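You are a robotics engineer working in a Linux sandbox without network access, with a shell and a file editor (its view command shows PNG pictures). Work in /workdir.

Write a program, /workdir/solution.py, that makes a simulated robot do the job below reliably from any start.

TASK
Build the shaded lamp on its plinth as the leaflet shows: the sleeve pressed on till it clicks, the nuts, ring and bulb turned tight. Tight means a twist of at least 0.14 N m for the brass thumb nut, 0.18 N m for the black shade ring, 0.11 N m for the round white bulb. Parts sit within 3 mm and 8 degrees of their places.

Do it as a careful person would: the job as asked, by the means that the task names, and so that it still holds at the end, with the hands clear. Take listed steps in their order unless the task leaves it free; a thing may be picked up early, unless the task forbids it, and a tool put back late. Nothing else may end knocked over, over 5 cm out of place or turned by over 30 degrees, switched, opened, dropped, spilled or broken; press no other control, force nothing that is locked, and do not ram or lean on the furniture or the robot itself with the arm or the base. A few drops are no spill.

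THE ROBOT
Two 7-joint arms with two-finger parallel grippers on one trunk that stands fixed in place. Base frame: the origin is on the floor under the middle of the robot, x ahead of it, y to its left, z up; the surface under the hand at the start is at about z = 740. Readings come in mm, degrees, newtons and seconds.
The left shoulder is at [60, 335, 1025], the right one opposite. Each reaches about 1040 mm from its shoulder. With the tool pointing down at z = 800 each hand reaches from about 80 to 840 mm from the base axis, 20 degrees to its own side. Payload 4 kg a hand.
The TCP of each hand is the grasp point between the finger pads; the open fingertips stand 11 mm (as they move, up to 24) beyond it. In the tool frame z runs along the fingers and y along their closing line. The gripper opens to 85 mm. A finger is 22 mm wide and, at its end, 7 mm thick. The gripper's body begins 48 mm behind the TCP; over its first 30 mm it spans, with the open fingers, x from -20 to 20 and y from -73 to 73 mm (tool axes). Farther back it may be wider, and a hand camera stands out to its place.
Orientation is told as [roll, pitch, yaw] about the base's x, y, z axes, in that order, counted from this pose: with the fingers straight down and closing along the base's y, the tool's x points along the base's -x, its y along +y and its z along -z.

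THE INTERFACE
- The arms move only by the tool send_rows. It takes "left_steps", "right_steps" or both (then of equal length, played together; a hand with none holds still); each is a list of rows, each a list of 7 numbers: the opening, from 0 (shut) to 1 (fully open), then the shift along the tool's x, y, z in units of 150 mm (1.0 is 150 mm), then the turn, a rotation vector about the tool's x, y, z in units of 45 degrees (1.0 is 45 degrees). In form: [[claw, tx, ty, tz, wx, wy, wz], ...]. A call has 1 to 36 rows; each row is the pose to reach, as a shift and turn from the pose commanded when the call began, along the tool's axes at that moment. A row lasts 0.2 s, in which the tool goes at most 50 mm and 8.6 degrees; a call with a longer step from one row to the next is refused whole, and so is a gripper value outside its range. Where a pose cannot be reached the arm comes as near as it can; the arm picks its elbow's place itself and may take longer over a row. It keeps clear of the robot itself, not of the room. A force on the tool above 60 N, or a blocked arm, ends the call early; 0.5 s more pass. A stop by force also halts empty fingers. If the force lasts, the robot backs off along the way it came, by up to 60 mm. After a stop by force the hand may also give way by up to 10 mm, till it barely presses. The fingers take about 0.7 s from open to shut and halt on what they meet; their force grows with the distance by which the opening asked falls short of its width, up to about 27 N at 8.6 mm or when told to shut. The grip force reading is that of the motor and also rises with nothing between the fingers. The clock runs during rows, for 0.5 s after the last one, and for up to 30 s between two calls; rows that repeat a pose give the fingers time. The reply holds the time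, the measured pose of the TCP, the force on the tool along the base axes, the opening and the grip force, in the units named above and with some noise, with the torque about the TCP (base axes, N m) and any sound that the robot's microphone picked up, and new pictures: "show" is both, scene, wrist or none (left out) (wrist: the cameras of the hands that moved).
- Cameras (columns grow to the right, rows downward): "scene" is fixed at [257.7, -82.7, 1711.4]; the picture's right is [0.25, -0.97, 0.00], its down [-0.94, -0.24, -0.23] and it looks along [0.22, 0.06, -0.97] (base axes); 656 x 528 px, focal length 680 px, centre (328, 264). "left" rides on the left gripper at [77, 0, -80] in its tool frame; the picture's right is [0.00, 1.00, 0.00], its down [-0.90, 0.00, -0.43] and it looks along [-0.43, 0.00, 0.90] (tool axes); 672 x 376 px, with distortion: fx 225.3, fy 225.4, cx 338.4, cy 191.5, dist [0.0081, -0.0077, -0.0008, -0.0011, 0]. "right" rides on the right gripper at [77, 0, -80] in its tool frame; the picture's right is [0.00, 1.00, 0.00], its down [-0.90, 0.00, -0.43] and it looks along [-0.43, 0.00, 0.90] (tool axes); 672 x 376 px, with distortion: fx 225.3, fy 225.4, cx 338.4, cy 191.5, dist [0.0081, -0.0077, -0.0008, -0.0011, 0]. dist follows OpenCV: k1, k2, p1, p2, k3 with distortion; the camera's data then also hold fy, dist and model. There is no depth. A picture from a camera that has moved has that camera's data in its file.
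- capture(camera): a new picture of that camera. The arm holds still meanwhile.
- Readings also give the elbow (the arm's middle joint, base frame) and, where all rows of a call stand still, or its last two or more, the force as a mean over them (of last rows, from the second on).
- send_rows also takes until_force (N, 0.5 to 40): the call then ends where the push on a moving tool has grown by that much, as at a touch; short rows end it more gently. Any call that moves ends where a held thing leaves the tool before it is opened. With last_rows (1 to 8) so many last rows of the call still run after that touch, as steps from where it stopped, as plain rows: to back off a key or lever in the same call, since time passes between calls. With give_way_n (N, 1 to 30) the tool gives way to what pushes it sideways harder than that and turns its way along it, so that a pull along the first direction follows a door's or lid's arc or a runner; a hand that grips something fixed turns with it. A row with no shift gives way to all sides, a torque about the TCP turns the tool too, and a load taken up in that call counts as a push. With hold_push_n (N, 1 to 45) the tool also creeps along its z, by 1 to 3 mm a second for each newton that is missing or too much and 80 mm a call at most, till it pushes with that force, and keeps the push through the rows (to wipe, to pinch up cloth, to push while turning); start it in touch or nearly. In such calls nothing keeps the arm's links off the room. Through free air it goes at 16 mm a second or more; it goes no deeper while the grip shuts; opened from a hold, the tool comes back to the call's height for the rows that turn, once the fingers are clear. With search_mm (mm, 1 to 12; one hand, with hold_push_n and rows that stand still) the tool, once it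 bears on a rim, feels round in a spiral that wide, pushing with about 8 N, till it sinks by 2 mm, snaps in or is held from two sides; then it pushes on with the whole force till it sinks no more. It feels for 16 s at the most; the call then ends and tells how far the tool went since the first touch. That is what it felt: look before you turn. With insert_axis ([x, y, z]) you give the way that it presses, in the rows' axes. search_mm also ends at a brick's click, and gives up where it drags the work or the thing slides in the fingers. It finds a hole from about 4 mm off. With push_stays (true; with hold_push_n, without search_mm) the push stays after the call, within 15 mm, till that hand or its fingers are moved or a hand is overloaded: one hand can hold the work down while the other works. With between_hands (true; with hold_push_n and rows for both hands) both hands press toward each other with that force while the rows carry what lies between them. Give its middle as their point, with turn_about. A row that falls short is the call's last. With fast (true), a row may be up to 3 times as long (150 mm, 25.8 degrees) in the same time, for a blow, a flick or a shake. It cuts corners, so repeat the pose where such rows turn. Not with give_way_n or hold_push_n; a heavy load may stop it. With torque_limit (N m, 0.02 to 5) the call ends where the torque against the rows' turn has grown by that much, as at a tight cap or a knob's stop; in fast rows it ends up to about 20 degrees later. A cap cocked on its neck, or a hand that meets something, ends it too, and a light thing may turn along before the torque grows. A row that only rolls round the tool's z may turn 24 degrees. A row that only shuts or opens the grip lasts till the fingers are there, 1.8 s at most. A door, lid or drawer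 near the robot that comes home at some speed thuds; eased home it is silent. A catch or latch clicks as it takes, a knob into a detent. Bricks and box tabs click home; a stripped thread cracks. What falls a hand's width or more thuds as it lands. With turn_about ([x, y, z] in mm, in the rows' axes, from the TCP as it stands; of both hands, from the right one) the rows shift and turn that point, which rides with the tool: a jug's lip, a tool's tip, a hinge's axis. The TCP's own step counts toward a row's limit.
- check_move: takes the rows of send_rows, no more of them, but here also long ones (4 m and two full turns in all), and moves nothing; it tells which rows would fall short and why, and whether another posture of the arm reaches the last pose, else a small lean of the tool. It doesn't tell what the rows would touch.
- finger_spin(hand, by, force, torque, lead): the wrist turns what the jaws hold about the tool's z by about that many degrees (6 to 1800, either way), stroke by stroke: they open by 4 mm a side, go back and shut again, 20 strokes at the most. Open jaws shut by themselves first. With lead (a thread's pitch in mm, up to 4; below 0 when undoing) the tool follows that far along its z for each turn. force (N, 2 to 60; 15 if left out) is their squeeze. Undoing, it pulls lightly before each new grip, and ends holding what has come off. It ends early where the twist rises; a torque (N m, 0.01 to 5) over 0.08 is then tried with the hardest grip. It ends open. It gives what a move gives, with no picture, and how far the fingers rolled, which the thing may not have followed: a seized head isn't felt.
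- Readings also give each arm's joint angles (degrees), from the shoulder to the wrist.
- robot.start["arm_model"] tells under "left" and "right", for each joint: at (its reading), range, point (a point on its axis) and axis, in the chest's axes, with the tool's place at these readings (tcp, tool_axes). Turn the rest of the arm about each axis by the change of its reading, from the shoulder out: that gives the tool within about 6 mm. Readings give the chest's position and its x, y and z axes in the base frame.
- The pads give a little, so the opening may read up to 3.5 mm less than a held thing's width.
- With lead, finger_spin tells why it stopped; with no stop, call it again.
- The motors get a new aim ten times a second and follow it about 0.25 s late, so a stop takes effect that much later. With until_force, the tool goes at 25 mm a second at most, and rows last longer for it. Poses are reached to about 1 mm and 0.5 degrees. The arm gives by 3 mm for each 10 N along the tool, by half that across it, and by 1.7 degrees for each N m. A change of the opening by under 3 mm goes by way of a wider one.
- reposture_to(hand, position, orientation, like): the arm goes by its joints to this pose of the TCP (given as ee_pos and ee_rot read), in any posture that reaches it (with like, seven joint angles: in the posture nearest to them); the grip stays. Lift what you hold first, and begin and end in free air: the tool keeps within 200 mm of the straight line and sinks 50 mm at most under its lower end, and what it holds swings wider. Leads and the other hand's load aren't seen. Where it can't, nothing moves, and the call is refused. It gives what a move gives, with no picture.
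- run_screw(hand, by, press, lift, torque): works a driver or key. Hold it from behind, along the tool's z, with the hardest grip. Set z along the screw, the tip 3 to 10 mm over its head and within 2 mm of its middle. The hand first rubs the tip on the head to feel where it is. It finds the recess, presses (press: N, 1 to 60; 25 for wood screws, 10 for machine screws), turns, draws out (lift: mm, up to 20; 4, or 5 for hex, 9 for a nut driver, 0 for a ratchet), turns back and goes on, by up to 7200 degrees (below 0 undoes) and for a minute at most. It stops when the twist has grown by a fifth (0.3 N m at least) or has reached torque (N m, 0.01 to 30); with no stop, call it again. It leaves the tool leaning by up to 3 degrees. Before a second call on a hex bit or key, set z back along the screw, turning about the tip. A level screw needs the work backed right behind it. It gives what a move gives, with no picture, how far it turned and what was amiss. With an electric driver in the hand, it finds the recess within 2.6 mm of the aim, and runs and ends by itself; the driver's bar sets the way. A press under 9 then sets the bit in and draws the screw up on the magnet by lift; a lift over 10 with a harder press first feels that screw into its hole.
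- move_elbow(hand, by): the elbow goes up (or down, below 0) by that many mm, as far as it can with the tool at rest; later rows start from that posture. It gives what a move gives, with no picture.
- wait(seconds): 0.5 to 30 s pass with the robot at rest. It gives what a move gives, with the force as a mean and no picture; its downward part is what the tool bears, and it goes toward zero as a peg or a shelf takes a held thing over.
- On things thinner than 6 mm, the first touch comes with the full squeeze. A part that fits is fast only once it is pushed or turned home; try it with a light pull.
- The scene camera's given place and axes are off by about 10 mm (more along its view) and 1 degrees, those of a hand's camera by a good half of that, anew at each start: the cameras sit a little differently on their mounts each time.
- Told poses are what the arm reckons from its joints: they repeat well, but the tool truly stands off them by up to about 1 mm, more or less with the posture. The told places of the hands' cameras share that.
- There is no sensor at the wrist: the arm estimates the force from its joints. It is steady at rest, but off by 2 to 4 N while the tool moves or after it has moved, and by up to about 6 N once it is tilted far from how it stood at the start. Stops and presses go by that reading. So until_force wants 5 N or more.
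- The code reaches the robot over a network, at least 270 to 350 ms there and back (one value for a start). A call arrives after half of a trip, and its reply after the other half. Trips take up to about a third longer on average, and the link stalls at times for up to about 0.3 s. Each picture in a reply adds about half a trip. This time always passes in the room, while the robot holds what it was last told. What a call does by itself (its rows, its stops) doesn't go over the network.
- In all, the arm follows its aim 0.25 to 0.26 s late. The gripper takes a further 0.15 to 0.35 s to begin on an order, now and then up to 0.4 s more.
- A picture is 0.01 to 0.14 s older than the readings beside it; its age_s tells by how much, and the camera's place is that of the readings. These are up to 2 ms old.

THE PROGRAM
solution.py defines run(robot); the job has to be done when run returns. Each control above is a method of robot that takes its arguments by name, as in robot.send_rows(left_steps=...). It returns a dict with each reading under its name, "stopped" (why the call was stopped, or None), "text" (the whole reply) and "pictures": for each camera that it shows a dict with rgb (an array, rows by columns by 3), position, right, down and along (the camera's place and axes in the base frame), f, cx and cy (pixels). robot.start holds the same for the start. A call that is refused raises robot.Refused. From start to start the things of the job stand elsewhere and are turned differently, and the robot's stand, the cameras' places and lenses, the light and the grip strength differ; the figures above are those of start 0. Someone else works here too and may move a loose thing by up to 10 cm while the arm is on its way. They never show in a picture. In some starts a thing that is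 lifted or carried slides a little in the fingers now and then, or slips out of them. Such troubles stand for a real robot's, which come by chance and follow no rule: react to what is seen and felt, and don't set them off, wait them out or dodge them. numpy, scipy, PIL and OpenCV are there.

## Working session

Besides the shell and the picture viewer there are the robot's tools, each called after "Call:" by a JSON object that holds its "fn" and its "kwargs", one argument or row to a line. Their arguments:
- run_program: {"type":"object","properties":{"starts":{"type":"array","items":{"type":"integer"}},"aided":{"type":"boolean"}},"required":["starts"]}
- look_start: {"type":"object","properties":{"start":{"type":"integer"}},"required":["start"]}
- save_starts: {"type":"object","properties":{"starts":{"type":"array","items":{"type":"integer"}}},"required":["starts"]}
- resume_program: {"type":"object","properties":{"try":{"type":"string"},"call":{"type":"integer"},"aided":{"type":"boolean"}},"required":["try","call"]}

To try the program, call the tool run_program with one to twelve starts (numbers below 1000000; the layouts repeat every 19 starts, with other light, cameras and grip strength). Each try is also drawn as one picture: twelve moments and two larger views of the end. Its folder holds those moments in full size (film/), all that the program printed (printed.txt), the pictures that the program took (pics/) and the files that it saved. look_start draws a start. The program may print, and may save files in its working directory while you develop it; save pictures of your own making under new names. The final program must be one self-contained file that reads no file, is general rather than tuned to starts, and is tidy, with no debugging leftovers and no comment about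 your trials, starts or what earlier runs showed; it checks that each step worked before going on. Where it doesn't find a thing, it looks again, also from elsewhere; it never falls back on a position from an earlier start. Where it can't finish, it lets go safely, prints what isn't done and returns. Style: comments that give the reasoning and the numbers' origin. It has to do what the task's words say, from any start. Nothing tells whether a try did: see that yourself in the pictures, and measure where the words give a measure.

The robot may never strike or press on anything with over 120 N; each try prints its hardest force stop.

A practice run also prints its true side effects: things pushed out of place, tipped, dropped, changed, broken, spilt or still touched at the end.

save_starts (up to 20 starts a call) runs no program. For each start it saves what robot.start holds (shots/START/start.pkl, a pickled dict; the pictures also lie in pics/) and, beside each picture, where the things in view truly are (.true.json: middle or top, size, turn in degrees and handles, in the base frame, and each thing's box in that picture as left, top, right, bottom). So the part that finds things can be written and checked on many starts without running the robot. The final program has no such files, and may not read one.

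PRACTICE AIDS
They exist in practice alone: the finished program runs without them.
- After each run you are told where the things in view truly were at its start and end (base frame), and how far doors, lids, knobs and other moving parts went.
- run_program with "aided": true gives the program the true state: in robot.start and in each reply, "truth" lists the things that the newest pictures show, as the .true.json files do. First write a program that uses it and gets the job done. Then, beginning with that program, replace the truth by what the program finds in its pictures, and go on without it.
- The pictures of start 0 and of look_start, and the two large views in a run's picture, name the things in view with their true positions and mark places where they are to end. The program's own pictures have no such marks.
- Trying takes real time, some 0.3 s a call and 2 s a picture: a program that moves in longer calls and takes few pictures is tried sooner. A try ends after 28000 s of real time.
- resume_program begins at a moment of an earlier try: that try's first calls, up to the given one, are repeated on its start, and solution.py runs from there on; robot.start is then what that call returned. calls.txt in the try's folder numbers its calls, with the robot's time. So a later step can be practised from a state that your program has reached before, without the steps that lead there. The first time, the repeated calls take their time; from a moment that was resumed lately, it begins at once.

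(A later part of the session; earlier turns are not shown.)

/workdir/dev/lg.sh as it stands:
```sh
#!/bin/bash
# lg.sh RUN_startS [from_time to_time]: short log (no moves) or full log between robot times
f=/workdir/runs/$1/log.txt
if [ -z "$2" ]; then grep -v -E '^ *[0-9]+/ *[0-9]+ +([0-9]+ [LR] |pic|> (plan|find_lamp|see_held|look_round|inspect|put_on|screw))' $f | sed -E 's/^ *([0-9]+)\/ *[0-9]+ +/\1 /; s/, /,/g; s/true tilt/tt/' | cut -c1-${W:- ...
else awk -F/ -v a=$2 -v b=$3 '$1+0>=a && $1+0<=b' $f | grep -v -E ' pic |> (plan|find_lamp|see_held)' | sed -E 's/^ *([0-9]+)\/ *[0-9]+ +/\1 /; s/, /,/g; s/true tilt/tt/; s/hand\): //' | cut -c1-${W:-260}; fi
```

```bash
cd /workdir; cat dev/src/f_job.py
```

```text
# ---------------------------------------------------------------- choosing a grasp

def grasps(part, leaning):
    """Ways to hold a part, as (cost, grasp, hold): the tool's poses in the part's frame as the
    fingers close, and once they have lifted it. They close along the part's y. Leaning about
    that line, or holding the part off its middle, makes room."""
    height, width, beyond = part.grip

    def tool(point, axes, short=0):
        return Pose(point + (beyond - short - fingertip(width)) * axes[:, 2], axes)

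    if part.shape is SHADE:
        # Too wide for the jaws, it is pinched by its wall, which leans by 47 degrees. Where there
        # is no room for so flat a hand, a steeper one tips the shade as it lifts it.
        return [(4 * (47 - lean), *[tool([54, 0, height], tool_axes(a, 0, 90)).spun(flip) for a in (lean, 47)])
                for lean in (47, 40, 33) for flip in (0, 180)]
    ways = []
    for lean, aside, short in itertools.product(range(-170, 181, 10) if leaning else [0],
                                                (0, 15, -15, 30, -30) if part.shape is HOLDER else (0, 4, -4, 8, -8), (0, 2)):
        axes = tool_axes(pitch=lean)
        grasp = tool((height * UP if abs(lean) < 110 else part.shape.middle) + aside * axes[:, 0], axes, short)
        ways.append((0.3 * abs(lean) + (2 if part.shape.round else 1) * abs(aside) + 10 * short, grasp, grasp))
    return sorted(ways, key=lambda way: way[0])


@dataclass
class Plan:
    arm: Arm
    grasp: Pose
    hold: Pose
    width: float    # the most that the part measures between the pads
    opening: float
    start: Pose     # the part as it lies, and where it goes, each spun to suit the arm
    goal: Pose
    final: bool     # it goes onto the lamp, rather than onto the mat for a better hold
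    cramped: bool   # the fingers brush past its neighbours


class Job:
    def __init__(self, robot):
        self.link = Link(robot)
        self.arms = [Arm(self.link, side) for side in ('left', 'right')]
        self.arm = self.arms[0]     # the one at work; the other keeps out of the way
        self.parts = kit()
        self.plinth = Part('plinth', PLINTH, 'wood', (0, 0, 0), 0, None, home=True)
        self.bench = None

    def things(self, but=None):
        """All that is known to lie on the bench."""
        return [t for t in [self.plinth] + self.parts if t.pose is not None and t not in (but, self.arm.held)]

    def lamp(self):
        return [t for t in self.things() if t.home]

    def base_of(self, part):
        """The part that this one is centred by."""
        shape = PLINTH if part.shape in (HOLDER, NUT) else HOLDER if part.shape in (INSERT, SLEEVE) else SLEEVE
        return next(t for t in self.lamp() if t.shape is shape)

    def seat(self, part):
        base = self.base_of(part)
        return base.pose @ Pose(np.subtract(part.seat, base.seat))

    # ------------------------------------------------------------ getting about

    def use(self, arm):
        for other in self.arms:
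            if other is not arm and other.pose.gap(other.rest)[0] > 30:
                self.arm = other
                self.park()
        self.arm = arm
        if arm and arm.flipped:
            self.straighten()

    def straighten(self):
        """Lifts the empty hand well clear, and takes a plain posture."""
        arm = self.arm
        arm.send([arm.row(arm.aim.inverse() @ pose)
                  for pose in arm.route(arm.aim, arm.aim.shifted(max(1000 - arm.aim.p[2], 1) * UP), 25)])
        arm.unwind()

    def park(self):
        try:
            self.travel(self.arm.rest)
        except Trouble:
            self.straighten()
            self.travel(self.arm.rest)

    def headroom(self):
        """A function that tells how far the hand and its load would be above everything."""
        arm, above = self.arm, self.bench.relief(self.things(), 8)
        points = np.vstack([*hand_points(round(arm.width)), *([arm.in_hand(arm.held.shape.rims)] if arm.held else [])])
        return lambda pose: above(pose(points)).min()

    def travel(self, goal):
        """Goes straight to the goal, rising over what is in the way from a row before it to a
        row behind it. A load is carried as low as is clear, so that it can't fall far."""
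        arm, room = self.arm, self.headroom()
        step, clear = (20, 12 + arm.held.grip[2]) if arm.held else (35, 15)
        line = [arm.aim] + arm.route(arm.aim, goal, step)
        z, rows = np.array([pose.p[2] for pose in line]), np.arange(len(line))
        apart = abs(rows[:, None] - rows)
        least = (z + clear - [room(pose) for pose in line] - step * np.maximum(apart - 1, 0)).max(1)
        heights = np.maximum(least, np.clip(z[[0, -1]] - step * apart[:, [0, -1]], z.min(), None).max(1) if arm.held else z)
        path = [pose.shifted(rise * UP) for pose, rise in zip(line, heights - z)]
        up, down = (bool(rise > 0.5) for rise in (heights - z)[[0, -1]])
        # A corner's pose is given twice, or the arm, which lags, would cut it.
        arm.follow((arm.route(line[0], path[0], step) + path[:1]) * up + path[1:]
                   + (path[-1:] + arm.route(path[-1], goal, step)) * down)

    # ------------------------------------------------------------ looking

    def look(self, pose, aim):
        """Three pictures of the aim: from 65 mm to either side of the tool's pose, and from there."""
        arm, room, views, sight = self.arm, self.headroom(), [], aim - pose([77, 0, -80])
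        side = 65 * unit(np.cross(UP, sight if math.hypot(*sight[:2]) > 60 else pose.R[:, 0]))
        side *= 1 if side @ (arm.pose.p - pose.p) > 0 else -1
        back = self.bench.board.R[:, 0]
        for shift in (side, -side, 0 * side):
            if arm.held:    # not over the gap behind the plinth, where a hand could not follow it
                shift = shift - max(shift @ back - 10, 0) * back
            place = pose.shifted(shift)
            if arm.strain(place) == math.inf:
                place = pose.shifted(0.4 * shift + 25 * UP)
            try:
                self.travel(place.shifted(max(16 - room(place), 0) * UP))
            except Trouble as trouble:
                if 'fell short' not in str(trouble) or not np.any(shift):
                    raise
            views.append(arm.view())
            if arm.held and np.any(shift):
                views[-1].block((arm.pose @ arm.in_hand)(arm.held.shape.rims))
        return views

    def look_round(self, arm, askew=0):
        """Pictures of the arm's half of the bench from all sides. The fingers pass over the
        tallest part, the standing bulb."""
        self.use(arm)
        arm.grip(85)
        board, views = self.bench.board, []
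        for u, v, yaw, pitch, roll, distance in ((0, 60, 20, 5, 0, 330), (50, 0, 20, 0, 18, 240), (70, 180, 20, -8, 0, 250),
                                                 (-90, 190, 40, 8, 0, 230), (0, 220, 95, 0, 0, 250),
                                                 (-90, 170, 160, -5, 0, 260), (-80, 20, 190, -5, 10, 260)):
            aim, places = board([u, v * arm.out, BOARD.height]), []
            for more_yaw, more_pitch, farther in itertools.product((0, 25, -25, 50), (0, 12, -12), (0, 50, 100)):
                R = board.R @ tool_axes(roll * arm.out, pitch + more_pitch, (yaw + askew + more_yaw) * arm.out)
                place = Pose(aim - R @ ([77, 0, -80] + (distance + farther) * np.array([-0.27, 0, 0.96])), R)
                cost = arm.strain(place) + 0.4 * abs(more_yaw) + abs(more_pitch) + 0.3 * farther
                if cost < math.inf and place.p[2] > board.p[2] + 130:
                    places.append((cost, place))
            if places:
                try:
                    self.travel(min(places, key=lambda p: p[0])[1])
                except Trouble as trouble:
                    if 'fell short' not in str(trouble):
                        raise
                views.append(arm.view())
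        return views

    def survey(self):
        """Finds the board, calibrates both hand cameras on it, and finds the plinth and the parts."""
        views = {arm: [arm.view(self.link.reading['pictures'][arm.side])] for arm in self.arms}
        for x in (400, 520, 300):
            for arm in self.arms:
                arm.unwind(x)
                views[arm].append(arm.view())
                arm.mat = mat_colour(views[arm])
                for view in views[arm]:
                    view.mat, view.maps = arm.mat, {}
            board = find_board(sum(views.values(), []), TABLE)
            if board:
                break
        else:
            raise Trouble('the work board is not to be seen')
        self.bench, spots = Bench(board), []
        for arm in self.arms:
            views[arm] = views[arm][-1:]
            for askew in (0, 30):
                views[arm] += self.look_round(arm, askew)
                calibration = calibrate(views[arm])
                if calibration:
                    arm.mount = calibration[0]
                    spots.append(calibration[1])
                    break
            else:
                raise Trouble(f'the {arm.side} camera shows too little to calibrate it')
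        every = sum(views.values(), [])
        board = find_board(every, TABLE) or board
        for way in board.R.T[:2]:
            board = best_fit(BOARD, board, np.outer((0, 4.5, -4.5), way), every, (5, 5, 3), (0.01, 0.01, 2))[0]

        # Calibration leaves a camera's place along the tool unsure by 2 mm, so both cameras are
        # made to agree on the board's height: the table's stated one, if they bear that out.
        heights = [fit(BOARD, board, views[arm], (2, 2, 3), (0.01, 0.01, 0.3), 2.5)[0].p[2] for arm in self.arms]
        board.p[2] = TABLE if abs(np.mean(heights) - TABLE) < 3.5 else np.mean(heights)
        mat = board(sheet_of_points(np.arange(-110, 110, 6), np.arange(-255, 255, 6), BOARD.height))
        for arm, height in zip(self.arms, heights):
            arm.mount[:3] += (height - board.p[2]) * np.array([0, -0.43, 0.9])
            shown = [(view, *view.project(mat)) for view in views[arm]]
            arm.mat = np.median(np.vstack([lookup(v.rgb, uv)[v.sees(uv, d) & (d < 380)] for v, uv, d in shown]), 0)
            for view in views[arm]:
                view.remount(arm.mount)
                view.mat, view.maps = arm.mat, {}
        board = fit(BOARD, board, every, (2, 2, 0.01), (0.01, 0.01, 0.5), 2)[0]
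        self.bench = Bench(board, np.vstack(spots), every)
        self.plinth.pose, share, _ = fit(PLINTH, board @ Pose([PLINTH_BACK, 0, BOARD.height], turn(UP, 90)),
                                         every, (1.5, 1.5, 0.01), (0.01, 0.01, 1), 2)
        if share < 0.25:
            raise Trouble('the plinth is not in its blocks')
        self.find_missing(every)
        if any(part.pose is None for part in self.parts):
            self.find_missing(every + sum((self.look_round(arm, 45) for arm in self.arms[::-1]), []))

    def places(self, round_about=None, radius=0):
        """Points within some radius, or over the lamp's end of the table, up to the next board."""
        board = self.bench.board
        u, v, _ = (35, 0, 0) if round_about is None else board.inverse()(round_about)
        far_u, far_v = (205, 288) if round_about is None else (radius, radius)
        return board(sheet_of_points(np.arange(u - far_u, u + far_u, 3), np.arange(v - far_v, v + far_v, 3), 0))

    def find_missing(self, views):
        """The big parts go first, so that a small one is not taken for a feature of theirs."""
        for part in sorted(self.parts, key=lambda p: -p.shape.size):
            if part.pose is None:
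                part.pose = locate(part, views, self.bench, self.things(), self.places())

    def find(self, part, views):
        """Looks for a loose part as far round its last place as it may have been moved, then all
        over the bench."""
        was, part.pose, part.lost_at = part.pose, None, part.pose or part.lost_at
        if was:
            part.pose = locate(part, views, self.bench, self.things(), self.places(was(part.shape.middle), 130), was)
            if part.pose:
                return
        views = list(views)
        for askew, arm in itertools.product((0, 45), sorted(self.arms, key=lambda a: a is not self.arm)):
            views += self.look_round(arm, askew)
            self.find_missing(views)
            if part.pose:
                return
        raise Blocked(f'the {part.name} is not to be seen')

    def keep_track(self, views, but):
        """Follows any other loose part that should show in these pictures and has been moved."""
        for part in self.things(but):
            middle = part.pose(part.shape.middle)
            shown = [v for v in views if v.sees(*v.project(middle)) and np.linalg.norm(v.pose.p - middle) < 300]
            if not part.home and len(shown) > 1 and likeness(part, middle[None], part.pose.R[None], shown)[0][0] < 0.3:
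                part.pose = locate(part, views, self.bench, self.things(part), self.places(middle, 130)) or part.pose

    def find_lamp(self, part, views, covers=()):
        """Measures anew, with the hand as it is now held, the part that this one is centred by."""
        base, lamp = self.base_of(part), self.lamp()
        covers = [t for t in lamp if t not in (base, part)] + list(covers)
        pose, share, amount = fit(base.shape, base.pose, views, (1.5, 1.5, 1), (0.01, 0.01, 0.01 if base.shape.round else 0.7), 3, covers)
        if share > 0.2:
            x, y, _ = base.pose.R.T @ pose.R[:, 0]      # it stays level, and its height is known
            moved = Pose([*pose.p[:2], 0], turn(UP, math.degrees(math.atan2(y, x)))) @ Pose(base.pose.p * [-1, -1, 0])
            for thing in lamp:
                thing.pose = moved @ thing.pose

    def see_held(self, view):
        """Measures how the part sits in the fingers. One picture can't tell near from far, but the
        pads fix it sideways and it can only have slid downward. Only the pinched shade is free
        to lie off in any way."""
        arm, part = self.arm, self.arm.held
        expected, tries = arm.pose @ arm.in_hand, []
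        shift, twist = ((3, 3, 3), (6, 6, 6)) if part.shape is SHADE else ((0.15, 0.7, 4), (0.5, 4, 0.3))
        for slid in [0 * UP, -8 * UP, *(4 * np.vstack([np.eye(3), -np.eye(3)]) if part.shape is SHADE else [-4 * UP])]:
            pose, share, _ = fit(part.shape, expected.shifted(slid), [view], shift, twist, 4, axes=arm.pose.R)
            tries.append((share - 0.01 * np.linalg.norm(slid), pose))
        share, pose = max(tries, key=lambda t: t[0])
        if share > 0.25:
            if part.shape is not SHADE and angle(pose.axis, expected.axis) < 4:
                slid = pose(part.shape.middle) - expected(part.shape.middle)
                if part.shape is NUT and abs(slid[2]) < 1.8:    # it has not slid, but sits off the pads' middle
                    slid, shift = 0 * slid, (1, 0.7, 0.3)
< truncated lines 280-467 >
...(start, 9, 3):
                    arm.move(arm.pose.shifted(2 * UP))
                arm.feel(arm.aim.shifted(shift), 8)
                arm.move(arm.pose.shifted(-0.1 * shift))
                arm.move(arm.pose.shifted(above.p - start.p))
                part.pose = part.pose.shifted(0.8 * shift)
                return True
        return False

    def make_room(self, part):
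        """Moves one more loose part that may hide this one or hem it in: the nearest first, or
        the tallest if this one has never been seen. If none is within a finger's room of it,
        it is what is fixed that hems it in, and the part itself is pushed away from that."""
        near = part.pose or part.lost_at
        loose = {t: t.pose.gap(near)[0] - t.shape.radius - part.shape.radius if near else -t.shape.height
                 for t in self.things(part) if not t.home and t not in part.cleared}
        if part.pose and min(loose.values(), default=99) > 25 and self.nudge(part):
            return
        if loose:
            other = min(loose, key=loose.get)
            part.cleared += (other,)
            self.set_down(self.pick_up(other, False).goal)

    def put_on(self, part, spun):
        """Lowers the held part onto the lamp. If it stops on a rim, it is lifted, and tried again
        after a new look, a little to one side."""
        arm = self.arm
        # A nut is set on its stud. The ring and the bulb are let go 3 mm short of their thread:
        # as that takes hold it jerks them, which in a hard grip can pop the sleeve's catch.
        short = 3 if part.shape in (RING, BULB) else 0
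        level = (part.thread.length if part.thread else 0) + short
        aside = [(0, 0)] + [(r * math.cos(a), r * math.sin(a)) for r, first in ((1.0, 0), (1.9, 0.8))
                            for a in first + np.arange(4) * math.pi / 2]

        def tool(height, x=0, y=0):
            return Pose(self.seat(part).p + [x, y, height], spun.R) @ arm.in_hand.inverse()

        for x, y in aside:
            views = self.look(tool(part.entry + 18), self.seat(part).p)
            self.see_held(views[-1])
            views[-1].block((arm.pose @ arm.in_hand)(part.shape.rims))
            self.find_lamp(part, views)
            if not part.shape.round:
                spun = min((self.seat(part).spun(s) for s in (0, 180)), key=lambda seat: seat.gap(spun)[1])
            arm.move(tool(part.entry + 4, x, y))
            arm.feel(tool(level - (0 if short else 2.5), x, y), 6)
            left = (arm.pose @ arm.in_hand).p[2] - self.seat(part).p[2] - level
            if part.shape is SLEEVE and left < 5 and not self.link.clicked:
                arm.feel(tool(-7, x, y), 18, 1)
            on = self.link.clicked if part.shape is SLEEVE else left < 3.5
            if part.shape is NUT:   # on the stud's tip it stands only 2.6 mm higher, or slides off it
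                on = left < (2 if x or y else 1.3) and math.hypot(*(arm.pose.p - tool(0, x, y).p)[:2]) < 4
            if on:
                part.placed, part.tight, part.left = True, False, level - short
                return self.let_go()
            arm.move(arm.pose.shifted((part.entry + 6 - level - left) * UP), 8)
        raise Trouble(f'the {part.name} does not go on')

    def over(self, point):
        """Chooses the arm, and the upright pose of its tool with the TCP at that point."""
        poses = [(arm.strain(pose) + 0.05 * arm.pose.gap(pose)[1] + 15 * (arm is not self.arm), arm, pose)
                 for arm in self.arms for pose in (Pose(point, tool_axes(yaw=yaw)) for yaw in range(0, 360, 15))]
        _, arm, pose = min(poses, key=lambda p: p[0])
        self.use(arm)
        return pose

    def inspect(self, part):
        """How far above its seat the part stands on the lamp; None if it is not there."""
        pose = self.over(self.seat(part).p + (part.shape.height + 55) * UP)
        self.arm.grip(max(self.arm.opening, 60))
        views = self.look(pose, self.seat(part).p)
        part.home = False
        self.find_lamp(part, views, [part] if part.pose else [])
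        seat, lamp = self.seat(part), self.lamp()
        travel = part.thread.length if part.thread else 3
        tilt = 0.01 if part.shape is BULB else 3    # its ball is all that shows
        pose, share, _ = best_fit(part.shape, seat, np.outer((0, travel / 2, travel), UP), views, (1.5, 1.5, 3), (tilt, tilt, 0.5), 3, lamp)
        off = seat.inverse() @ pose
        # The lamp's other edges make this up to 0.6; the part itself makes it 0.9 or more.
        sure = share + 0.5 * likeness(part, pose(part.shape.middle)[None], pose.R[None], views)[0][0]
        if sure < 0.7 or math.hypot(*off.p[:2]) > 3.5 or off.tilt > 10:
            part.placed = False
            self.find(part, views)
            return None
        part.pose = seat.shifted(off.p[2] * UP)
        return off.p[2]

    def reach_round(self, part, left):
        """Brings the open fingers down round a part that stands on the lamp, that far above its
        seat. Returns where the TCP is to be when the part is home."""
        height, width, beyond = part.grip
        pose = self.over(self.seat(part).p + (height - beyond + fingertip(width) + left) * UP)
        arm = self.arm
        arm.grip(width + 8)
        self.travel(pose.shifted((part.shape.height - height + beyond + 16) * UP))
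        if arm.feel(pose, 9, 3):
            raise Trouble(f'the fingers met something on the way to the {part.name}')
        return pose.p - left * UP

    def draw_off(self, part):
        self.arm.grip(part.grip[1] + 8)
        self.arm.move(self.arm.aim.shifted(40 * UP))

    def find_axis(self, part):
        """Where the part's axis is, to 0.2 mm, from a stroke with the hand open round it. The
        camera's error cancels between pictures half a turn apart, and so does the arm's sticking
        in the mean of its readings."""
        arm, views, strays = self.arm, [], []
        arm.rewind()
        for degrees in (15, 90, 90, 90):
            arm.roll(degrees)
            views.append(arm.view())
            strays.append(arm.pose.p - arm.aim.p)
        arm.aim = arm.aim.shifted(np.mean(strays, 0))
        pose, share, _ = fit(part.shape, part.pose, views, (2, 2, 2), (0.01,) * 3, 3, self.lamp())
        return (pose if share > 0.2 else part.pose).p[:2]

    def screw(self, part, seen):
        """Runs the part down its thread, of which so much was seen to be left, and tightens it.

        The arm's joints stick and slip by half a mm, and the sleeve's catch lets go when 3 N push
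        the bulb aside, or 5 N the ring. Hence a well centred hand, and a grip light enough to
        slide while the part runs free; only the last few degrees are turned in a firm one. The
        grip caps the twist, so nothing can be stripped."""
        thread, width, smooth = part.thread, part.grip[1], part.shape is BULB
        # Light strokes go on past the seat, but not on the ring: slipping over its flats jolts it.
        margin, light, firm = 45 if part.shape is RING else -60, thread.light, thread.firm
        part.left = max(part.left, seen - 1.5)
        home, arm = self.reach_round(part, max(part.left, 0)), self.arm
        home[:2] = self.find_axis(part)
        least = min(part.left, 0) - 1.5 * thread.pitch
        for _ in range(30):
            free = part.left / thread.pitch * 360 - margin
            need = min(free, 300) if free > 20 else 30 if smooth else 90
            if arm.wound + 0.9 * need > 150:
                arm.rewind()
            arm.move(Pose(home + max(part.left, 0) * UP, swing(arm.aim.axis, -UP) @ arm.aim.R))
            if free > 20:
                arm.squeeze(width, light)
                rolled = arm.roll(need, thread.pitch)
                lack = np.clip(thread.light - arm.grip_force, -0.5, 1.5) * smooth
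                light, firm = light + lack, firm + lack
                arm.grip(width + 7)
            elif part.shape is NUT:
                # The proof: its eight flats, 1.6 mm narrower than its corners, force the pads apart
                # as they slip round it. That takes 8.4 mm times their squeeze, even with no friction.
                arm.squeeze(width - 1.4, firm)
                widths, rolled = [arm.width], 0
                while rolled < need - 5 and not part.tight:
                    rolled += arm.roll(15, 0, 5)
                    widths.append(arm.width)
                    part.tight = arm.width > min(widths) + 0.8 and rolled > 50
                arm.grip(width + 7)
            else:
                arm.squeeze(width, firm)
                rolled = arm.roll(14, 0, 4) if smooth else arm.roll(need, thread.pitch * (part.left > 0), 4, torque_limit=0.18)
                # The proof: 2.5 mm more at the pads wind the arm up till they slip. The reading is
                # off by 0.1 N m, but nearly alike with the fingers shut and open.
                arm.roll(math.degrees(5 / width), 0, 5)
                twist, force = arm.twist(), arm.grip_force
                arm.grip(width + 7)
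                twist -= arm.twist()
                part.tight = twist > thread.tight + 0.04 and force > 0.85 * thread.firm
                seated = twist > thread.tight / 2
                firm += np.clip(thread.firm * (1.3 if seated else 1) - force, -1, 3)
                if smooth and not seated:
                    margin -= 120
            part.left -= rolled / 360 * thread.pitch
            if part.tight or part.left < least or self.sleeve_is_loose():
                break
        self.draw_off(part)

    def take_off(self, part, left):
        """Lays a part that sits upside down on the lamp back on the mat."""
        self.reach_round(part, left)
        arm, over = self.arm, Pose(part.shape.height * UP, turn([0, 1, 0], 180))
        goal = Pose(self.free_spots(part)[0], part.pose.R) @ over
        arm.grip(0)
        part.pose, part.placed = part.pose @ over, False
        arm.held, arm.in_hand = part, arm.pose.inverse() @ part.pose
        self.set_down(goal)

    def sleeve_is_loose(self):
        return any(part.placed for part in self.parts if part.shape is SLEEVE) and not self.link.clicked

    def click_home(self):
        """Presses the sleeve on again. Its catch takes only after it has been lifted clear, which
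        is done by the topmost part that is fixed to it."""
        part = [part for part in self.parts if part.placed and part.shape in (SLEEVE, RING, BULB)][-1]
        left = self.inspect(part)
        if left is None:
            raise Trouble(f'the {part.name} is no longer on the lamp')
        self.reach_round(part, left)
        arm = self.arm
        pose = Pose([*self.find_axis(part), arm.aim.p[2]], arm.aim.R)
        arm.move(pose)
        arm.grip(0)
        arm.move(pose.shifted(12 * UP), 3)
        arm.feel(pose.shifted(-UP), 12)
        if part.shape is BULB:
            # A push through the bulb tips the sleeve, so the fingertips go past it onto the ring.
            arm.grip(48)
            ring = self.parts[-2]
            pose = pose.shifted((self.seat(ring).p[2] + RING.height + fingertip(48) - pose.p[2]) * UP)
            arm.feel(pose, 10, 3)
        if not self.link.clicked:
            arm.feel(pose.shifted(-10 * UP), 18, 1)
        arm.send([arm.row(arm.aim.inverse() @ pose.shifted(2 * UP))], 'left the tool')
        self.draw_off(part)

    def mount(self, part):
        """One of the leaflet's steps, taken on from wherever the part has got to."""
        if self.sleeve_is_loose():
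            self.click_home()
        # Heights are seen to about 1 mm. A part with no thread either drops home or stays on a rim, 8 mm or more up.
        near = 2.5 if part.thread else 4.5
        left = self.inspect(part) if part.placed else None
        if left is None or left > near and not part.thread:
            for _ in range(4):
                plan = self.pick_up(part)
                if plan.final:
                    break
                self.set_down(plan.goal)
            else:
                raise Trouble(f'the {part.name} will not stand upright')
            self.put_on(part, plan.goal)
            left = self.inspect(part)
        if left is not None and part.thread and not part.tight and not self.sleeve_is_loose():
            sunk = left < part.left - part.thread.length / 2
            self.screw(part, left)
            left = self.inspect(part)
            if sunk and left is not None and not part.tight and not self.sleeve_is_loose():
                self.take_off(part, left)
                raise Trouble('it dropped past its thread and turns freely, so it is upside down')
        if self.sleeve_is_loose():
            raise Trouble("the sleeve's catch let go")
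        if left is None or left > near:
            part.tight = False
            raise Trouble(f'the {part.name} is not on its seat')
        if part.thread and not part.tight:
            raise Trouble(f'the {part.name} is not yet tight')
        part.home = True

    def recover(self):
        """Leaves the hand empty, clear and in a plain posture. What it held goes back where it lay."""
        arm, part = self.arm, self.arm.held
        if part and arm.width < max(part.grip[1] - 6, 1):
            part.pose, arm.held = arm.pose @ arm.in_hand, None      # it slipped out near here
            if part is next(p for p in self.parts if not p.home) and math.hypot(*(part.pose.p - self.seat(part).p)[:2]) < 50:
                part.placed, part.left = True, part.thread.length if part.thread else 0     # it may have fallen into place
        if arm.held:
            self.set_down(part.pose)
        else:
            arm.grip(max(arm.opening, arm.width + 7 * (arm.width > arm.opening + 1), 5))
        self.straighten()

    def build(self):
        self.survey()
        for part in self.parts:
            last = None
            for _ in range(TRIES):
                try:
                    if last:
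                        self.recover()
                    if isinstance(last, Blocked):
                        self.make_room(part)
                        part.placed = part.pose is None     # it may be on the lamp after all
                    self.mount(part)
                    break
                except Trouble as trouble:
                    last = trouble
                    print(f'The {part.name} is not on yet: {trouble}.')
            else:
                raise Trouble(f'{TRIES} tries at the {part.name} failed')
            print(f'The {part.name} is on.')


def run(robot):
    job = Job(robot)
    try:
        job.build()
        print('The lamp is built.')
    except Trouble as trouble:
        print(f'Stopped: {trouble}. Not done:', ', '.join(part.name for part in job.parts if not part.home))
    try:
        if job.bench:
            if not job.parts[-1].home:
                job.recover()
            job.use(None)
    except Trouble as trouble:
        print(f'The hands are not parked: {trouble}.')
```

```bash
cd /workdir; sed -n 278,470p dev/src/f_job.py
```

```text
                if part.shape is NUT and abs(slid[2]) < 1.8:    # it has not slid, but sits off the pads' middle
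                    slid, shift = 0 * slid, (1, 0.7, 0.3)
                pose = fit(part.shape, expected.shifted(slid), [view], shift, (0.01,) * 3, 2.5, axes=arm.pose.R)[0]
            arm.in_hand = arm.pose.inverse() @ pose

    # ------------------------------------------------------------ planning

    def free_spots(self, part):
        """A few new places on the mat with room round them, near the plinth, which both arms reach."""
        points = self.bench.board(sheet_of_points(np.arange(-135, 136, 5), np.arange(-280, 281, 5), BOARD.height))
        flat = abs(self.bench.relief(self.things(), 0)(points)) < 0.5
        room = 5 * cv2.distanceTransform(np.uint8(flat), cv2.DIST_L2, 5) - part.shape.radius * (1 if part.shape.round else 0.6)
        merit = np.minimum(room, 35) - 0.08 * np.linalg.norm(points - self.plinth.pose.p, axis=2)
        spots = []
        for _ in range(3):
            spots.append(points[np.unravel_index(merit.argmax(), merit.shape)])
            merit[np.linalg.norm(points - spots[-1], axis=2) < 50] = -1e3
        return spots

    def goals(self, part, final):
        """Where a part may be put next, as (cost, pose)."""
        spins = range(0, 360, 15 if final else 30) if part.shape.round else (0, 180)
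        if final:
            return [(0, self.seat(part).spun(spin)) for spin in spins]
        # Let go within 15 degrees of upright, all but the bulb settle so. One that is upside down can't
        # be turned over in one go: it is laid on its side first, or at least moved to where it can be.
        tilts = [(0, 0)]
        if part.shape.round:
            tilts += ([(15, 15)] * (part.shape is not BULB) + [(60, 90), (70, 100)] * (part.pose.tilt > 115)
                      + [(200, 90), (250, 180)] * (part.pose.tilt > 45))
        goals = []
        for (rank, spot), (cost, tilt), spin in itertools.product(enumerate(self.free_spots(part)), tilts, spins):
            for sign in (1, -1) if tilt else (1,):
                R = self.plinth.pose.spun(spin).R @ turn([0, 1, 0], sign * tilt)
                middle = spot - ((part.shape.rims - part.shape.middle) @ R[2]).min() * UP
                goals.append((cost + 4 * rank, Pose(middle - R @ part.shape.middle, R)))
        return goals

    def options(self, part, final, margin):
        """Plans to take the part to a goal, cheapest first. The pads keep that margin from other things."""
        tight, wide = (self.bench.relief(self.things(part), margin + more) for more in (0, 5.5))

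        def weigh(arm, tool, opening):
            """The cost of having the open hand there, and how much higher it would have to be."""
            lean = angle(tool.axis, -UP)
            cost = arm.strain(tool) + 0.3 * lean if lean < 62 else math.inf
            if cost == math.inf:
                return cost, 0
            pads, body = hand_points(round(opening))
            pads = tool(np.vstack([pads, hand_points(round(width))[0], pads - 30 * UP]))
            body = tool(np.vstack([body, body - 30 * UP]) if lean > 10 else body)
            gap = min(tight(pads).min() - 1, wide(body).min() - 3)
            return cost + 15 * (wide(pads).min() < min(gap, 0)), max(-gap, 0)

        goals, options = self.goals(part, final), {}
        starts = [part.pose.spun(spin) for spin in (range(0, 360, 15) if part.shape.round else (0, 180))]
        for (own, grasp, hold), arm in itertools.product(grasps(part, not final or part.shape is BULB), self.arms):
            if sum(cost < own + 10 for cost, _ in options.values()) > 12:
                break
            # Leaning pads may come to lie on the sleeve's flange.
            width = 2 * SLEEVE.radius if part.shape is SLEEVE and angle(grasp.axis, -UP) > 25 else part.grip[1]
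            openings = [(0, 10 + grasp.gap(hold)[1] / 4)] if part.shape is SHADE else [(0, width + 18), (12, width + 8)]
            picks = []
            for start, (extra, opening) in itertools.product(starts, openings):
                cost, low = weigh(arm, start @ grasp, opening)
                if cost < math.inf and low < 2.5:
                    # What has been tried on it where it still lies has failed.
                    cost += sum(max(45 - max(pose.gap(start @ grasp)) - abs(other - opening), 0) for pose, other in part.tried)
                    picks.append((cost + extra + 25 * low + 0.06 * arm.pose.gap(start @ grasp)[1], start, opening))
            picks = sorted(picks, key=lambda p: p[0])[:3]
            puts = []
            for extra, goal in goals if picks else ():
                cost, low = weigh(arm, goal @ hold, width + 8)
                if cost < math.inf and low < (2.5 if final else 7) + (part.thread.length if final and part.thread else 0):
                    turned = abs(arm.posture(goal @ hold)[0] - arm.posture(picks[0][1] @ grasp)[0])
                    puts.append((cost + extra + 8 * low + 0.03 * turned, goal if final else goal.shifted(low * UP)))
            for (a, start, opening), (b, goal) in itertools.product(picks, sorted(puts, key=lambda p: p[0])[:2]):
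                # Plans that turn the hand alike are all in reach or all out of it, so only the best is kept.
                cost, turns = own + a + b + 10 * (arm is not self.arm), np.r_[start.R @ grasp.R, goal.R @ hold.R]
                kind = arm, *turns.round(2).ravel()
                if cost < options.get(kind, [math.inf])[0]:
                    options[kind] = cost, Plan(arm, grasp, hold, width, opening, start, goal, final, margin < 0)
        return [plan for _, plan in sorted(options.values(), key=lambda o: o[0])]

    def plan(self, part, wanted):
        """Straight onto the lamp if it can be; else onto the mat first; at a pinch brushing past
        its neighbours. A tilted nut always goes by the mat, as it must sit true in the fingers."""
        direct = wanted and not (part.shape is NUT and part.pose.tilt > 12)
        for margin, final in itertools.product((1.5, -2), (True, False) if direct else (False,)):
            for plan in self.options(part, final, margin)[:20]:
                arm, there = plan.arm, plan.start @ plan.grasp
                self.use(arm)
                stops = [arm.pose, there @ Pose(-55 * UP), there, there.shifted(40 * UP),
                         (plan.goal @ plan.hold).shifted((part.entry + 20) * UP), plan.goal @ plan.hold]
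                if arm.reaches(sum((arm.route(a, b) for a, b in zip(stops, stops[1:])), [])):
                    return plan
        return None

    # ------------------------------------------------------------ handling

    def pick_up(self, part, wanted=True):
        """Looks at the part from where the hand starts its approach, as it may have been moved.
        One that is not yet wanted on the lamp is only taken aside; one on the lamp has just been seen."""
        if part.pose is None:
            self.find(part, [])
        failed = part.tried
        for looks in range(4):
            part.tried = failed
            plan, middle = self.plan(part, wanted), part.pose(part.shape.middle)
            part.tried += ((plan.start @ plan.grasp, plan.opening),) if plan else ()
            ready = plan.start @ plan.grasp @ Pose(-55 * UP) if plan else self.over(middle + 90 * UP)
            arm = self.arm
            arm.grip(plan.opening if plan else 85)
            far, turned = arm.pose.gap(ready)
            if part.placed or looks == 3 or looks and far < 35 and turned < 25:
                break
            views = self.look(ready, middle)
            self.find(part, views)
            self.keep_track(views, part)
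        if not plan:
            raise Blocked(f'neither hand can get at the {part.name}')
        there, miss = plan.start @ plan.grasp, Blocked if plan.cramped else Trouble
        self.travel(ready)
        met = arm.feel(there, 9, 4)
        if met and arm.pose.gap(there)[0] > 3.5:
            arm.move(ready)
            raise miss(f'the fingers met something on the way to the {part.name}')
        if met:
            arm.move(arm.pose.shifted(UP))
        off = (arm.pose.inverse() @ there).p * [1, 0, 1]   # closing centres it along y
        arm.grip(0)
        if not max(part.grip[1] - 3.5, 1.2) < arm.width < plan.width + 3 + plan.grasp.gap(plan.hold)[1] / 4:
            trouble = miss(f'the fingers closed to {arm.width} mm on the {part.name}')
            arm.grip(plan.opening)
            arm.move(ready)
            raise trouble
        arm.held, arm.in_hand = part, Pose(off) @ plan.hold.inverse()
        part.pose, part.placed = plan.start, False
        return plan

    def let_go(self):
        """Opens a little and draws back along the fingers, which clears the shade's rim too."""
        arm, part = self.arm, self.arm.held
        part.pose, arm.held = arm.pose @ arm.in_hand, None
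        arm.grip(max(part.grip[1], arm.width) + 8)
        arm.move(arm.pose @ Pose(-35 * UP), 12)

    def set_down(self, goal):
        arm = self.arm
        self.travel((goal @ arm.in_hand.inverse()).shifted(20 * UP))
        before = arm.in_hand
        self.see_held(arm.view())
        slid = (arm.pose @ before).p[2] - (arm.pose @ arm.in_hand).p[2]
        arm.feel((goal @ before.inverse()).shifted((max(slid, 0) - 1) * UP))
        self.let_go()

    def pushes(self, part):
        """Ways to push a part 25 mm towards the open with the shut fingers, as (cost, arm, the
        tool's first pose, its shift). They come down just behind it, as low as their stroke is clear."""
        clear, solid = (self.bench.relief(self.things(part), margin) for margin in (1.5, -1.5))
        middle, hand = part.pose(part.shape.middle), np.vstack(hand_points(0))
        skin = part.pose(part.shape.skin) - middle

        def inside(shift, wider):
            """The share of the part, taken so much wider, that would lie in other things."""
            return np.mean(solid(middle + shift + skin + wider * unit(skin * [1, 1, 0])) < -2)

        for heading in range(0, 360, 15):
            way, across, _ = turn(UP, heading).T
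            u, v, _ = self.bench.board.inverse()(middle + 25 * way)
            hemmed = sum(inside(25 * way, wider) - inside(0, wider) for wider in (7, 14))
            if hemmed > -0.05 or u < -110 or abs(v) > 250 or max(inside(k * way, 0) for k in (8, 16, 25)) > inside(0, 0) + 0.02:
                continue
            for aside, yaw in itertools.product((0, 6, -6, 12, -12), (0, 90, 180, 270)):
                start = Pose(middle + aside * across + ((skin @ way).min() - 13) * way, tool_axes(yaw=heading + yaw))
                start = start.shifted((1.5 - min(clear(start(hand) + k * way).min() for k in range(0, 31, 5))) * UP)
                catch = middle[2] + skin[abs(skin @ across - aside) < 7, 2].max(initial=-99) - start.p[2] + fingertip(0)
                if catch > 4:
                    for arm in self.arms:
                        yield 100 * hemmed + abs(aside) - min(catch, 15) + arm.strain(start), arm, start, 30 * way

    def nudge(self, part):
        """Returns whether there was a way to push it."""
        for cost, arm, start, shift in sorted(self.pushes(part), key=lambda push: push[0])[:10]:
            self.use(arm)
            above = start.shifted((part.shape.height + 15) * UP)
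            if cost < math.inf and arm.reaches(arm.route(arm.pose, above) + [start, start.shifted(shift)]):
                arm.grip(0)
                self.travel(above)
                if arm.feel(start, 9, 3):
                    arm.move(arm.pose.shifted(2 * UP))
                arm.feel(arm.aim.shifted(shift), 8)
                arm.move(arm.pose.shifted(-0.1 * shift))
```

```bash
cd /workdir; W=260 dev/lg.sh 050_start244 126 165 | head -80; ls runs | tail -15; ls runs/050_start244 | head -30
```

```text
126 63 L 2  [524.9,10.1,842.2] [0.1,0.1,89.9] F [0.4,-0.3,0.2] Tz -0.1 w 60.4 0.0 j [58,53]  
126 < find_lamp plinth moved [0.7,-0.6,0.0] 0.21deg share 0.55 n 943 [525.3,8.9,769.6] tilt 0 | err [0.3,-1.1,0.6] tt 0
126 < inspect left 0.3 shares [0.51,0.51,0.51] [525.2,8.9,781.4] tilt 0 | err [-0.8,-1.1,0.4] tt 0
126 ## The holder is on.
126 === mount thumb nut at call 64
126 > pick_up thumb nut
126 < plan left final True lean 0 grasp [-4.0,0.0,29.0] open 40 picktilt 0 posture [29.1,53.0,-42.9,564.6] -> [525.1,-36.1,780.0] tilt 0 posture [-3.3,62.1,-51.3,606.0]
129 66 L 1  [524.5,10.0,842.5] [0.0,0.1,90.4] F [-0.6,0.6,0.3] Tz -0.05 w 39.3 0.0 j [57,53]  
132 67 L 12  [617.6,208.9,848.6] [0.0,0.0,-179.5] F [1.4,-1.5,-0.2] Tz 0.03 w 39.3 0.0 j [60,-2]  
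134 69 L 4  [618.1,337.7,823.8] [0.1,0.1,-179.8] F [0.7,-0.3,0.0] Tz -0.05 w 39.6 0.0 j [55,12]  
136 71 L 2  [618.2,274.2,824.5] [-0.3,0.1,-179.7] F [1.1,0.3,0.4] Tz 0.07 w 39.6 0.0 j [56,5]  
136 locate thumb nut (87,87) [616.1,273.4,746.0] tilt 0 | err [1.1,-0.6,0.0] tt 0 5.7s
136 < plan left final True lean 0 grasp [-4.0,0.0,29.0] open 40 picktilt 0 posture [29.0,53.2,-43.1,565.8] -> [525.1,-36.1,780.0] tilt 0 posture [-3.3,62.1,-51.3,606.0]
140 74 L 1  [619.5,273.2,824.2] [-0.1,0.1,179.7] F [-0.3,-0.1,1.6] Tz 0.03 w 39.6 0.0 j [56,6]  
144 75 L 14 f9 [619.8,273.3,768.4] [-0.1,0.0,179.8] F [0.0,-0.5,1.0] Tz -0.01 w 39.3 0.0 j [49,6]  
145 76 L 1  [619.8,273.3,768.9] [-0.1,0.1,179.8] F [0.3,-0.6,0.8] Tz -0.05 w 21.1 20.5 j [49,6]  
145 > put_on thumb nut
148 77 L 20  [597.7,195.3,827.8] [-0.1,0.1,163.4] F [0.7,-1.4,-0.7] Tz 0.02 w 0.0 15.2 j [55,12] row 11 (left the held thing left the tool; cmd is now the measured one ['heard: thud,thud']
148 ! put_on stopped in row 11 (left the held thing left the tool; the commanded pose is now the measured one
148 ## The thumb nut is not on yet: stopped in row 11 (left the held thing left the tool; the commanded pose is now the measured one.
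148 > recover
150 78 L 1  [598.1,198.8,828.0] [-0.2,0.0,163.6] F [-0.6,1.5,-1.6] Tz 0.04 w 5.9 0.1 j [55,12]  
150 off [0.4,3.5,0.2]
150 > straighten
153 79 L 7  [597.8,198.0,1000.0] [-0.2,0.0,163.6] F [1.0,0.7,0.0] Tz 0.06 w 5.9 0.0 j [80,8]  
153 off [0.1,2.7,0.0]
160 80 L reposture_to  [399.9,259.7,1059.4] [-0.1,7.9,25.1] F [-0.8,0.8,-1.2] Tz 0.1 w 5.9 0.0 j [83,140]  
160 === mount thumb nut at call 80
160 > pick_up thumb nut
160 < plan left final True lean 0 grasp [0.0,0.0,29.0] open 40 picktilt 0 posture [-115.6,58.4,-48.2,562.8] -> [525.1,-36.1,780.0] tilt 0 posture [-63.2,61.6,-50.9,602.3]
162 82 L 1  [400.0,259.7,1059.4] [-0.1,8.0,25.1] F [-1.1,1.0,-0.6] Tz 0.08 w 39.9 0.1 j [83,140]  
165 83 L 7  [562.4,254.9,884.2] [0.2,0.0,28.5] F [-0.3,-0.4,0.1] Tz -0.06 w 39.9 0.0 j [59,127]  
165 off [-0.7,1.4,0.8]
049_start5017
049_start6008
049_start6009
050_start230
050_start231
050_start232
050_start233
050_start235
050_start236
050_start238
050_start239
050_start240
050_start241
050_start244
050_start245
calls.txt
film
film.png
find_159.pkl
find_191.pkl
find_260.pkl
find_271.pkl
find_287.pkl
find_372.pkl
find_458.pkl
find_545.pkl
find_72.pkl
find_88.pkl
log.txt
pics
printed.txt
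solution.py
state_167.pkl
state_280.pkl
state_34.pkl
state_365.pkl
state_452.pkl
state_538.pkl
state_64.pkl
state_80.pkl
```

View /workdir/runs/050_start244/film.png

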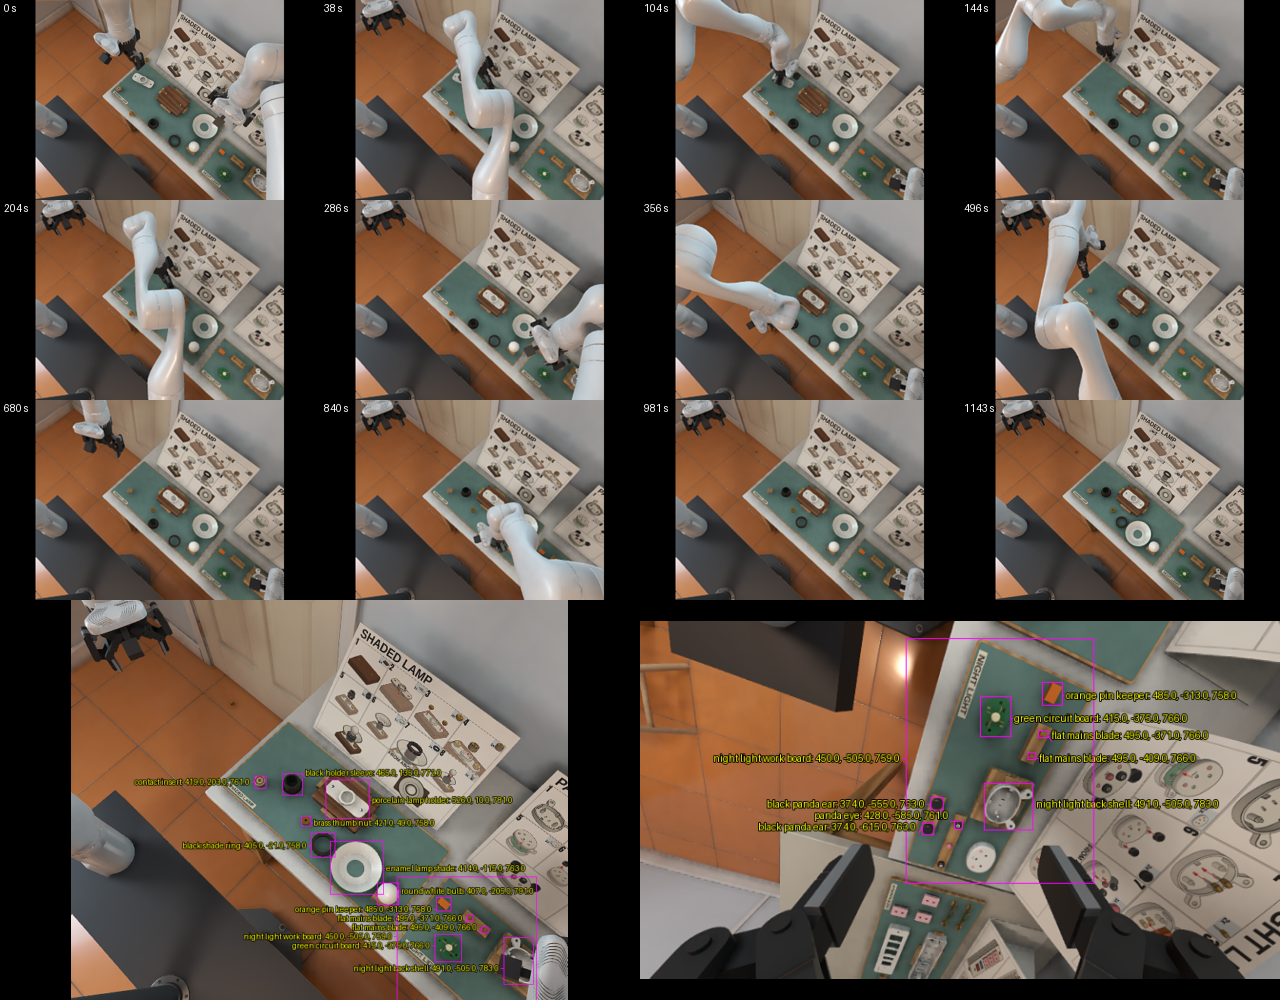

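```bash
cd /workdir; cat dev/src/b_shapes.py; sed -n 70,82p runs/050_start244/calls.txt | cut -c1-2500
```

```text
# The kit, in mm, as measured in the hand cameras' pictures. A corner's third entry says how
# much its edge counts: faint and crowded edges less, small sharp holes more.
TABLE = 740         # as the task states it
TRIES = 8           # of each step
STUD = 45           # from the plinth's middle, along its length
PLINTH_BACK = 50    # its middle from the board's, towards the leaflet
BULB_BLOCK = (-67, -215, 0)     # a wooden block with a hole, in the board's frame
PLINTH = Shape(Piece([(0, 0), (8, 0), (8, 19, 1), (5, 22, 0.5), (0, 22)], core=(62, 42)),
               *[Piece([(0, 22), (2.4, 22), (2.4, 35, 1), (0, 35)], at=(x, 0)) for x in (-STUD, STUD)])
BOARD = Shape(Piece([(0, 0), (8, 0), (8, 12, 1), (3.4, 12, 1), (0, 12)], core=(117, 260)))
HOLDER = Shape(Piece([(0, 0), (11.8, 0.5, 0.7), (12, 5.8, 1), (0, 6)], core=(46, 10)),
               Piece([(15, 6, 0.7), (19.1, 5.8, 0.5), (19.5, 14, 0.5), (14.9, 14, 1)]),
               *[Piece([(2.9, 0), (4, 0), (4, 6), (2.9, 6, 3)], at=(x, 0)) for x in (-STUD, STUD)])
NUT = Shape(Piece([(2.5, 0, 2), (6.1, 0, 1), (6.1, 3.6, 0.5), (10.8, 3.6, 1), (10.9, 11.7, 1), (2.5, 12, 2)]))
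INSERT = Shape(Piece([(0, 0), (13.9, 0, 1), (14, 15.8, 1), (11.7, 16.6, 0.7), (8.4, 16.6, 1), (3.9, 16.6),
                      (3.9, 17.4, 1), (0, 18)]))
SLEEVE = Shape(Piece([(14.5, 0.4, 0.5), (19.5, 0, 1), (19.5, 13.5), (24.9, 13.5, 1), (25, 16.8, 1), (19.5, 17),
                      (19.5, 39.7, 1), (14.6, 39.8, 1)]))
SHADE = Shape(Piece([(20.8, 0), (36.5, 0), (60, 19.8), (58.8, 20.9, 1), (36, 1.2), (20.8, 1.1, 2)]))
RING = Shape(Piece([(20.4, 0.5, 1), (27.6, 0.2, 1), (27.6, 12.7, 1), (20.4, 12.8, 1)]))
BULB = Shape(Piece([(0, 0), (5, 0), (12.9, 5.5, 1), (13.1, 24.5, 1), (14, 30), (17, 40), (20.4, 46.5), (22.5, 56),
                    (19.5, 67.2), (11.2, 75.5), (0, 78.5)], ball=(22.5, 56, 44)))


@dataclass
class Thread:
    pitch: float
    turns: float            # from its start to its seat
    tight: float            # N m, as the task asks
    light: float            # N, the grip that runs it down
    firm: float             # N, a grip that slips at about twice the twist asked (friction 0.6)

    @property
    def length(self):
        return self.pitch * self.turns


@dataclass(eq=False)
class Part:
    name: str
    shape: Shape
    colour: str
    seat: tuple             # its origin when it is home, in the plinth's frame
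    entry: float            # how far above that it first meets what it goes on
    grip: tuple             # height of the grasp on its axis, width there, how far the tips pass it
    thread: Thread = None
    pose: Pose = None       # None while it is not known
    placed: bool = False    # it has been put on the lamp
    left: float = 0         # of its thread, reckoned from the turns made since
    tight: bool = False
    home: bool = False      # it was seen to be on its seat
    tried: tuple = ()       # the tool's poses and openings at which it has been grasped or missed
    lost_at: Pose = None    # where it was last known to be
    cleared: tuple = ()     # the parts that were moved to get at it


def kit():
    """The parts in the leaflet's order."""
    return [Part('holder', HOLDER, 'white', (0, 0, 22), 13, (4, 44, 2.5)),
            *[Part('thumb nut', NUT, 'brass', (x, 0, 28), 7, (8, 21.8, 3.5), Thread(0.8, 6, 0.14, 10, 19)) for x in (-STUD, STUD)],
            Part('insert', INSERT, 'beige', (0, 0, 28), 8, (14, 28, 4)),
            Part('sleeve', SLEEVE, 'black', (0, 0, 36), 10, (31, 39, 8)),
            Part('shade', SHADE, 'white', (0, 0, 53.5), 22.5, (16.2, 3, 6.6)),
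            Part('shade ring', RING, 'black', (0, 0, 54.6), 21.4, (9, 55.4, 3), Thread(2.6, 3, 0.18, 4.5, 10)),
            Part('bulb', BULB, 'white', (0, 0, 46.6), 29.4, (56, 44.4, 12), Thread(3.6, 2.5, 0.11, 2.3, 9.5))]
70 134.8 s capture
71 136.2 s send_rows
72 136.6 s capture
73 139.0 s check_move
74 140.0 s send_rows
75 143.7 s send_rows
76 145.3 s send_rows
77 148.2 s send_rows
78 149.6 s send_rows
79 152.6 s send_rows
80 160.2 s reposture_to
81 160.7 s check_move
82 162.1 s send_rows
```

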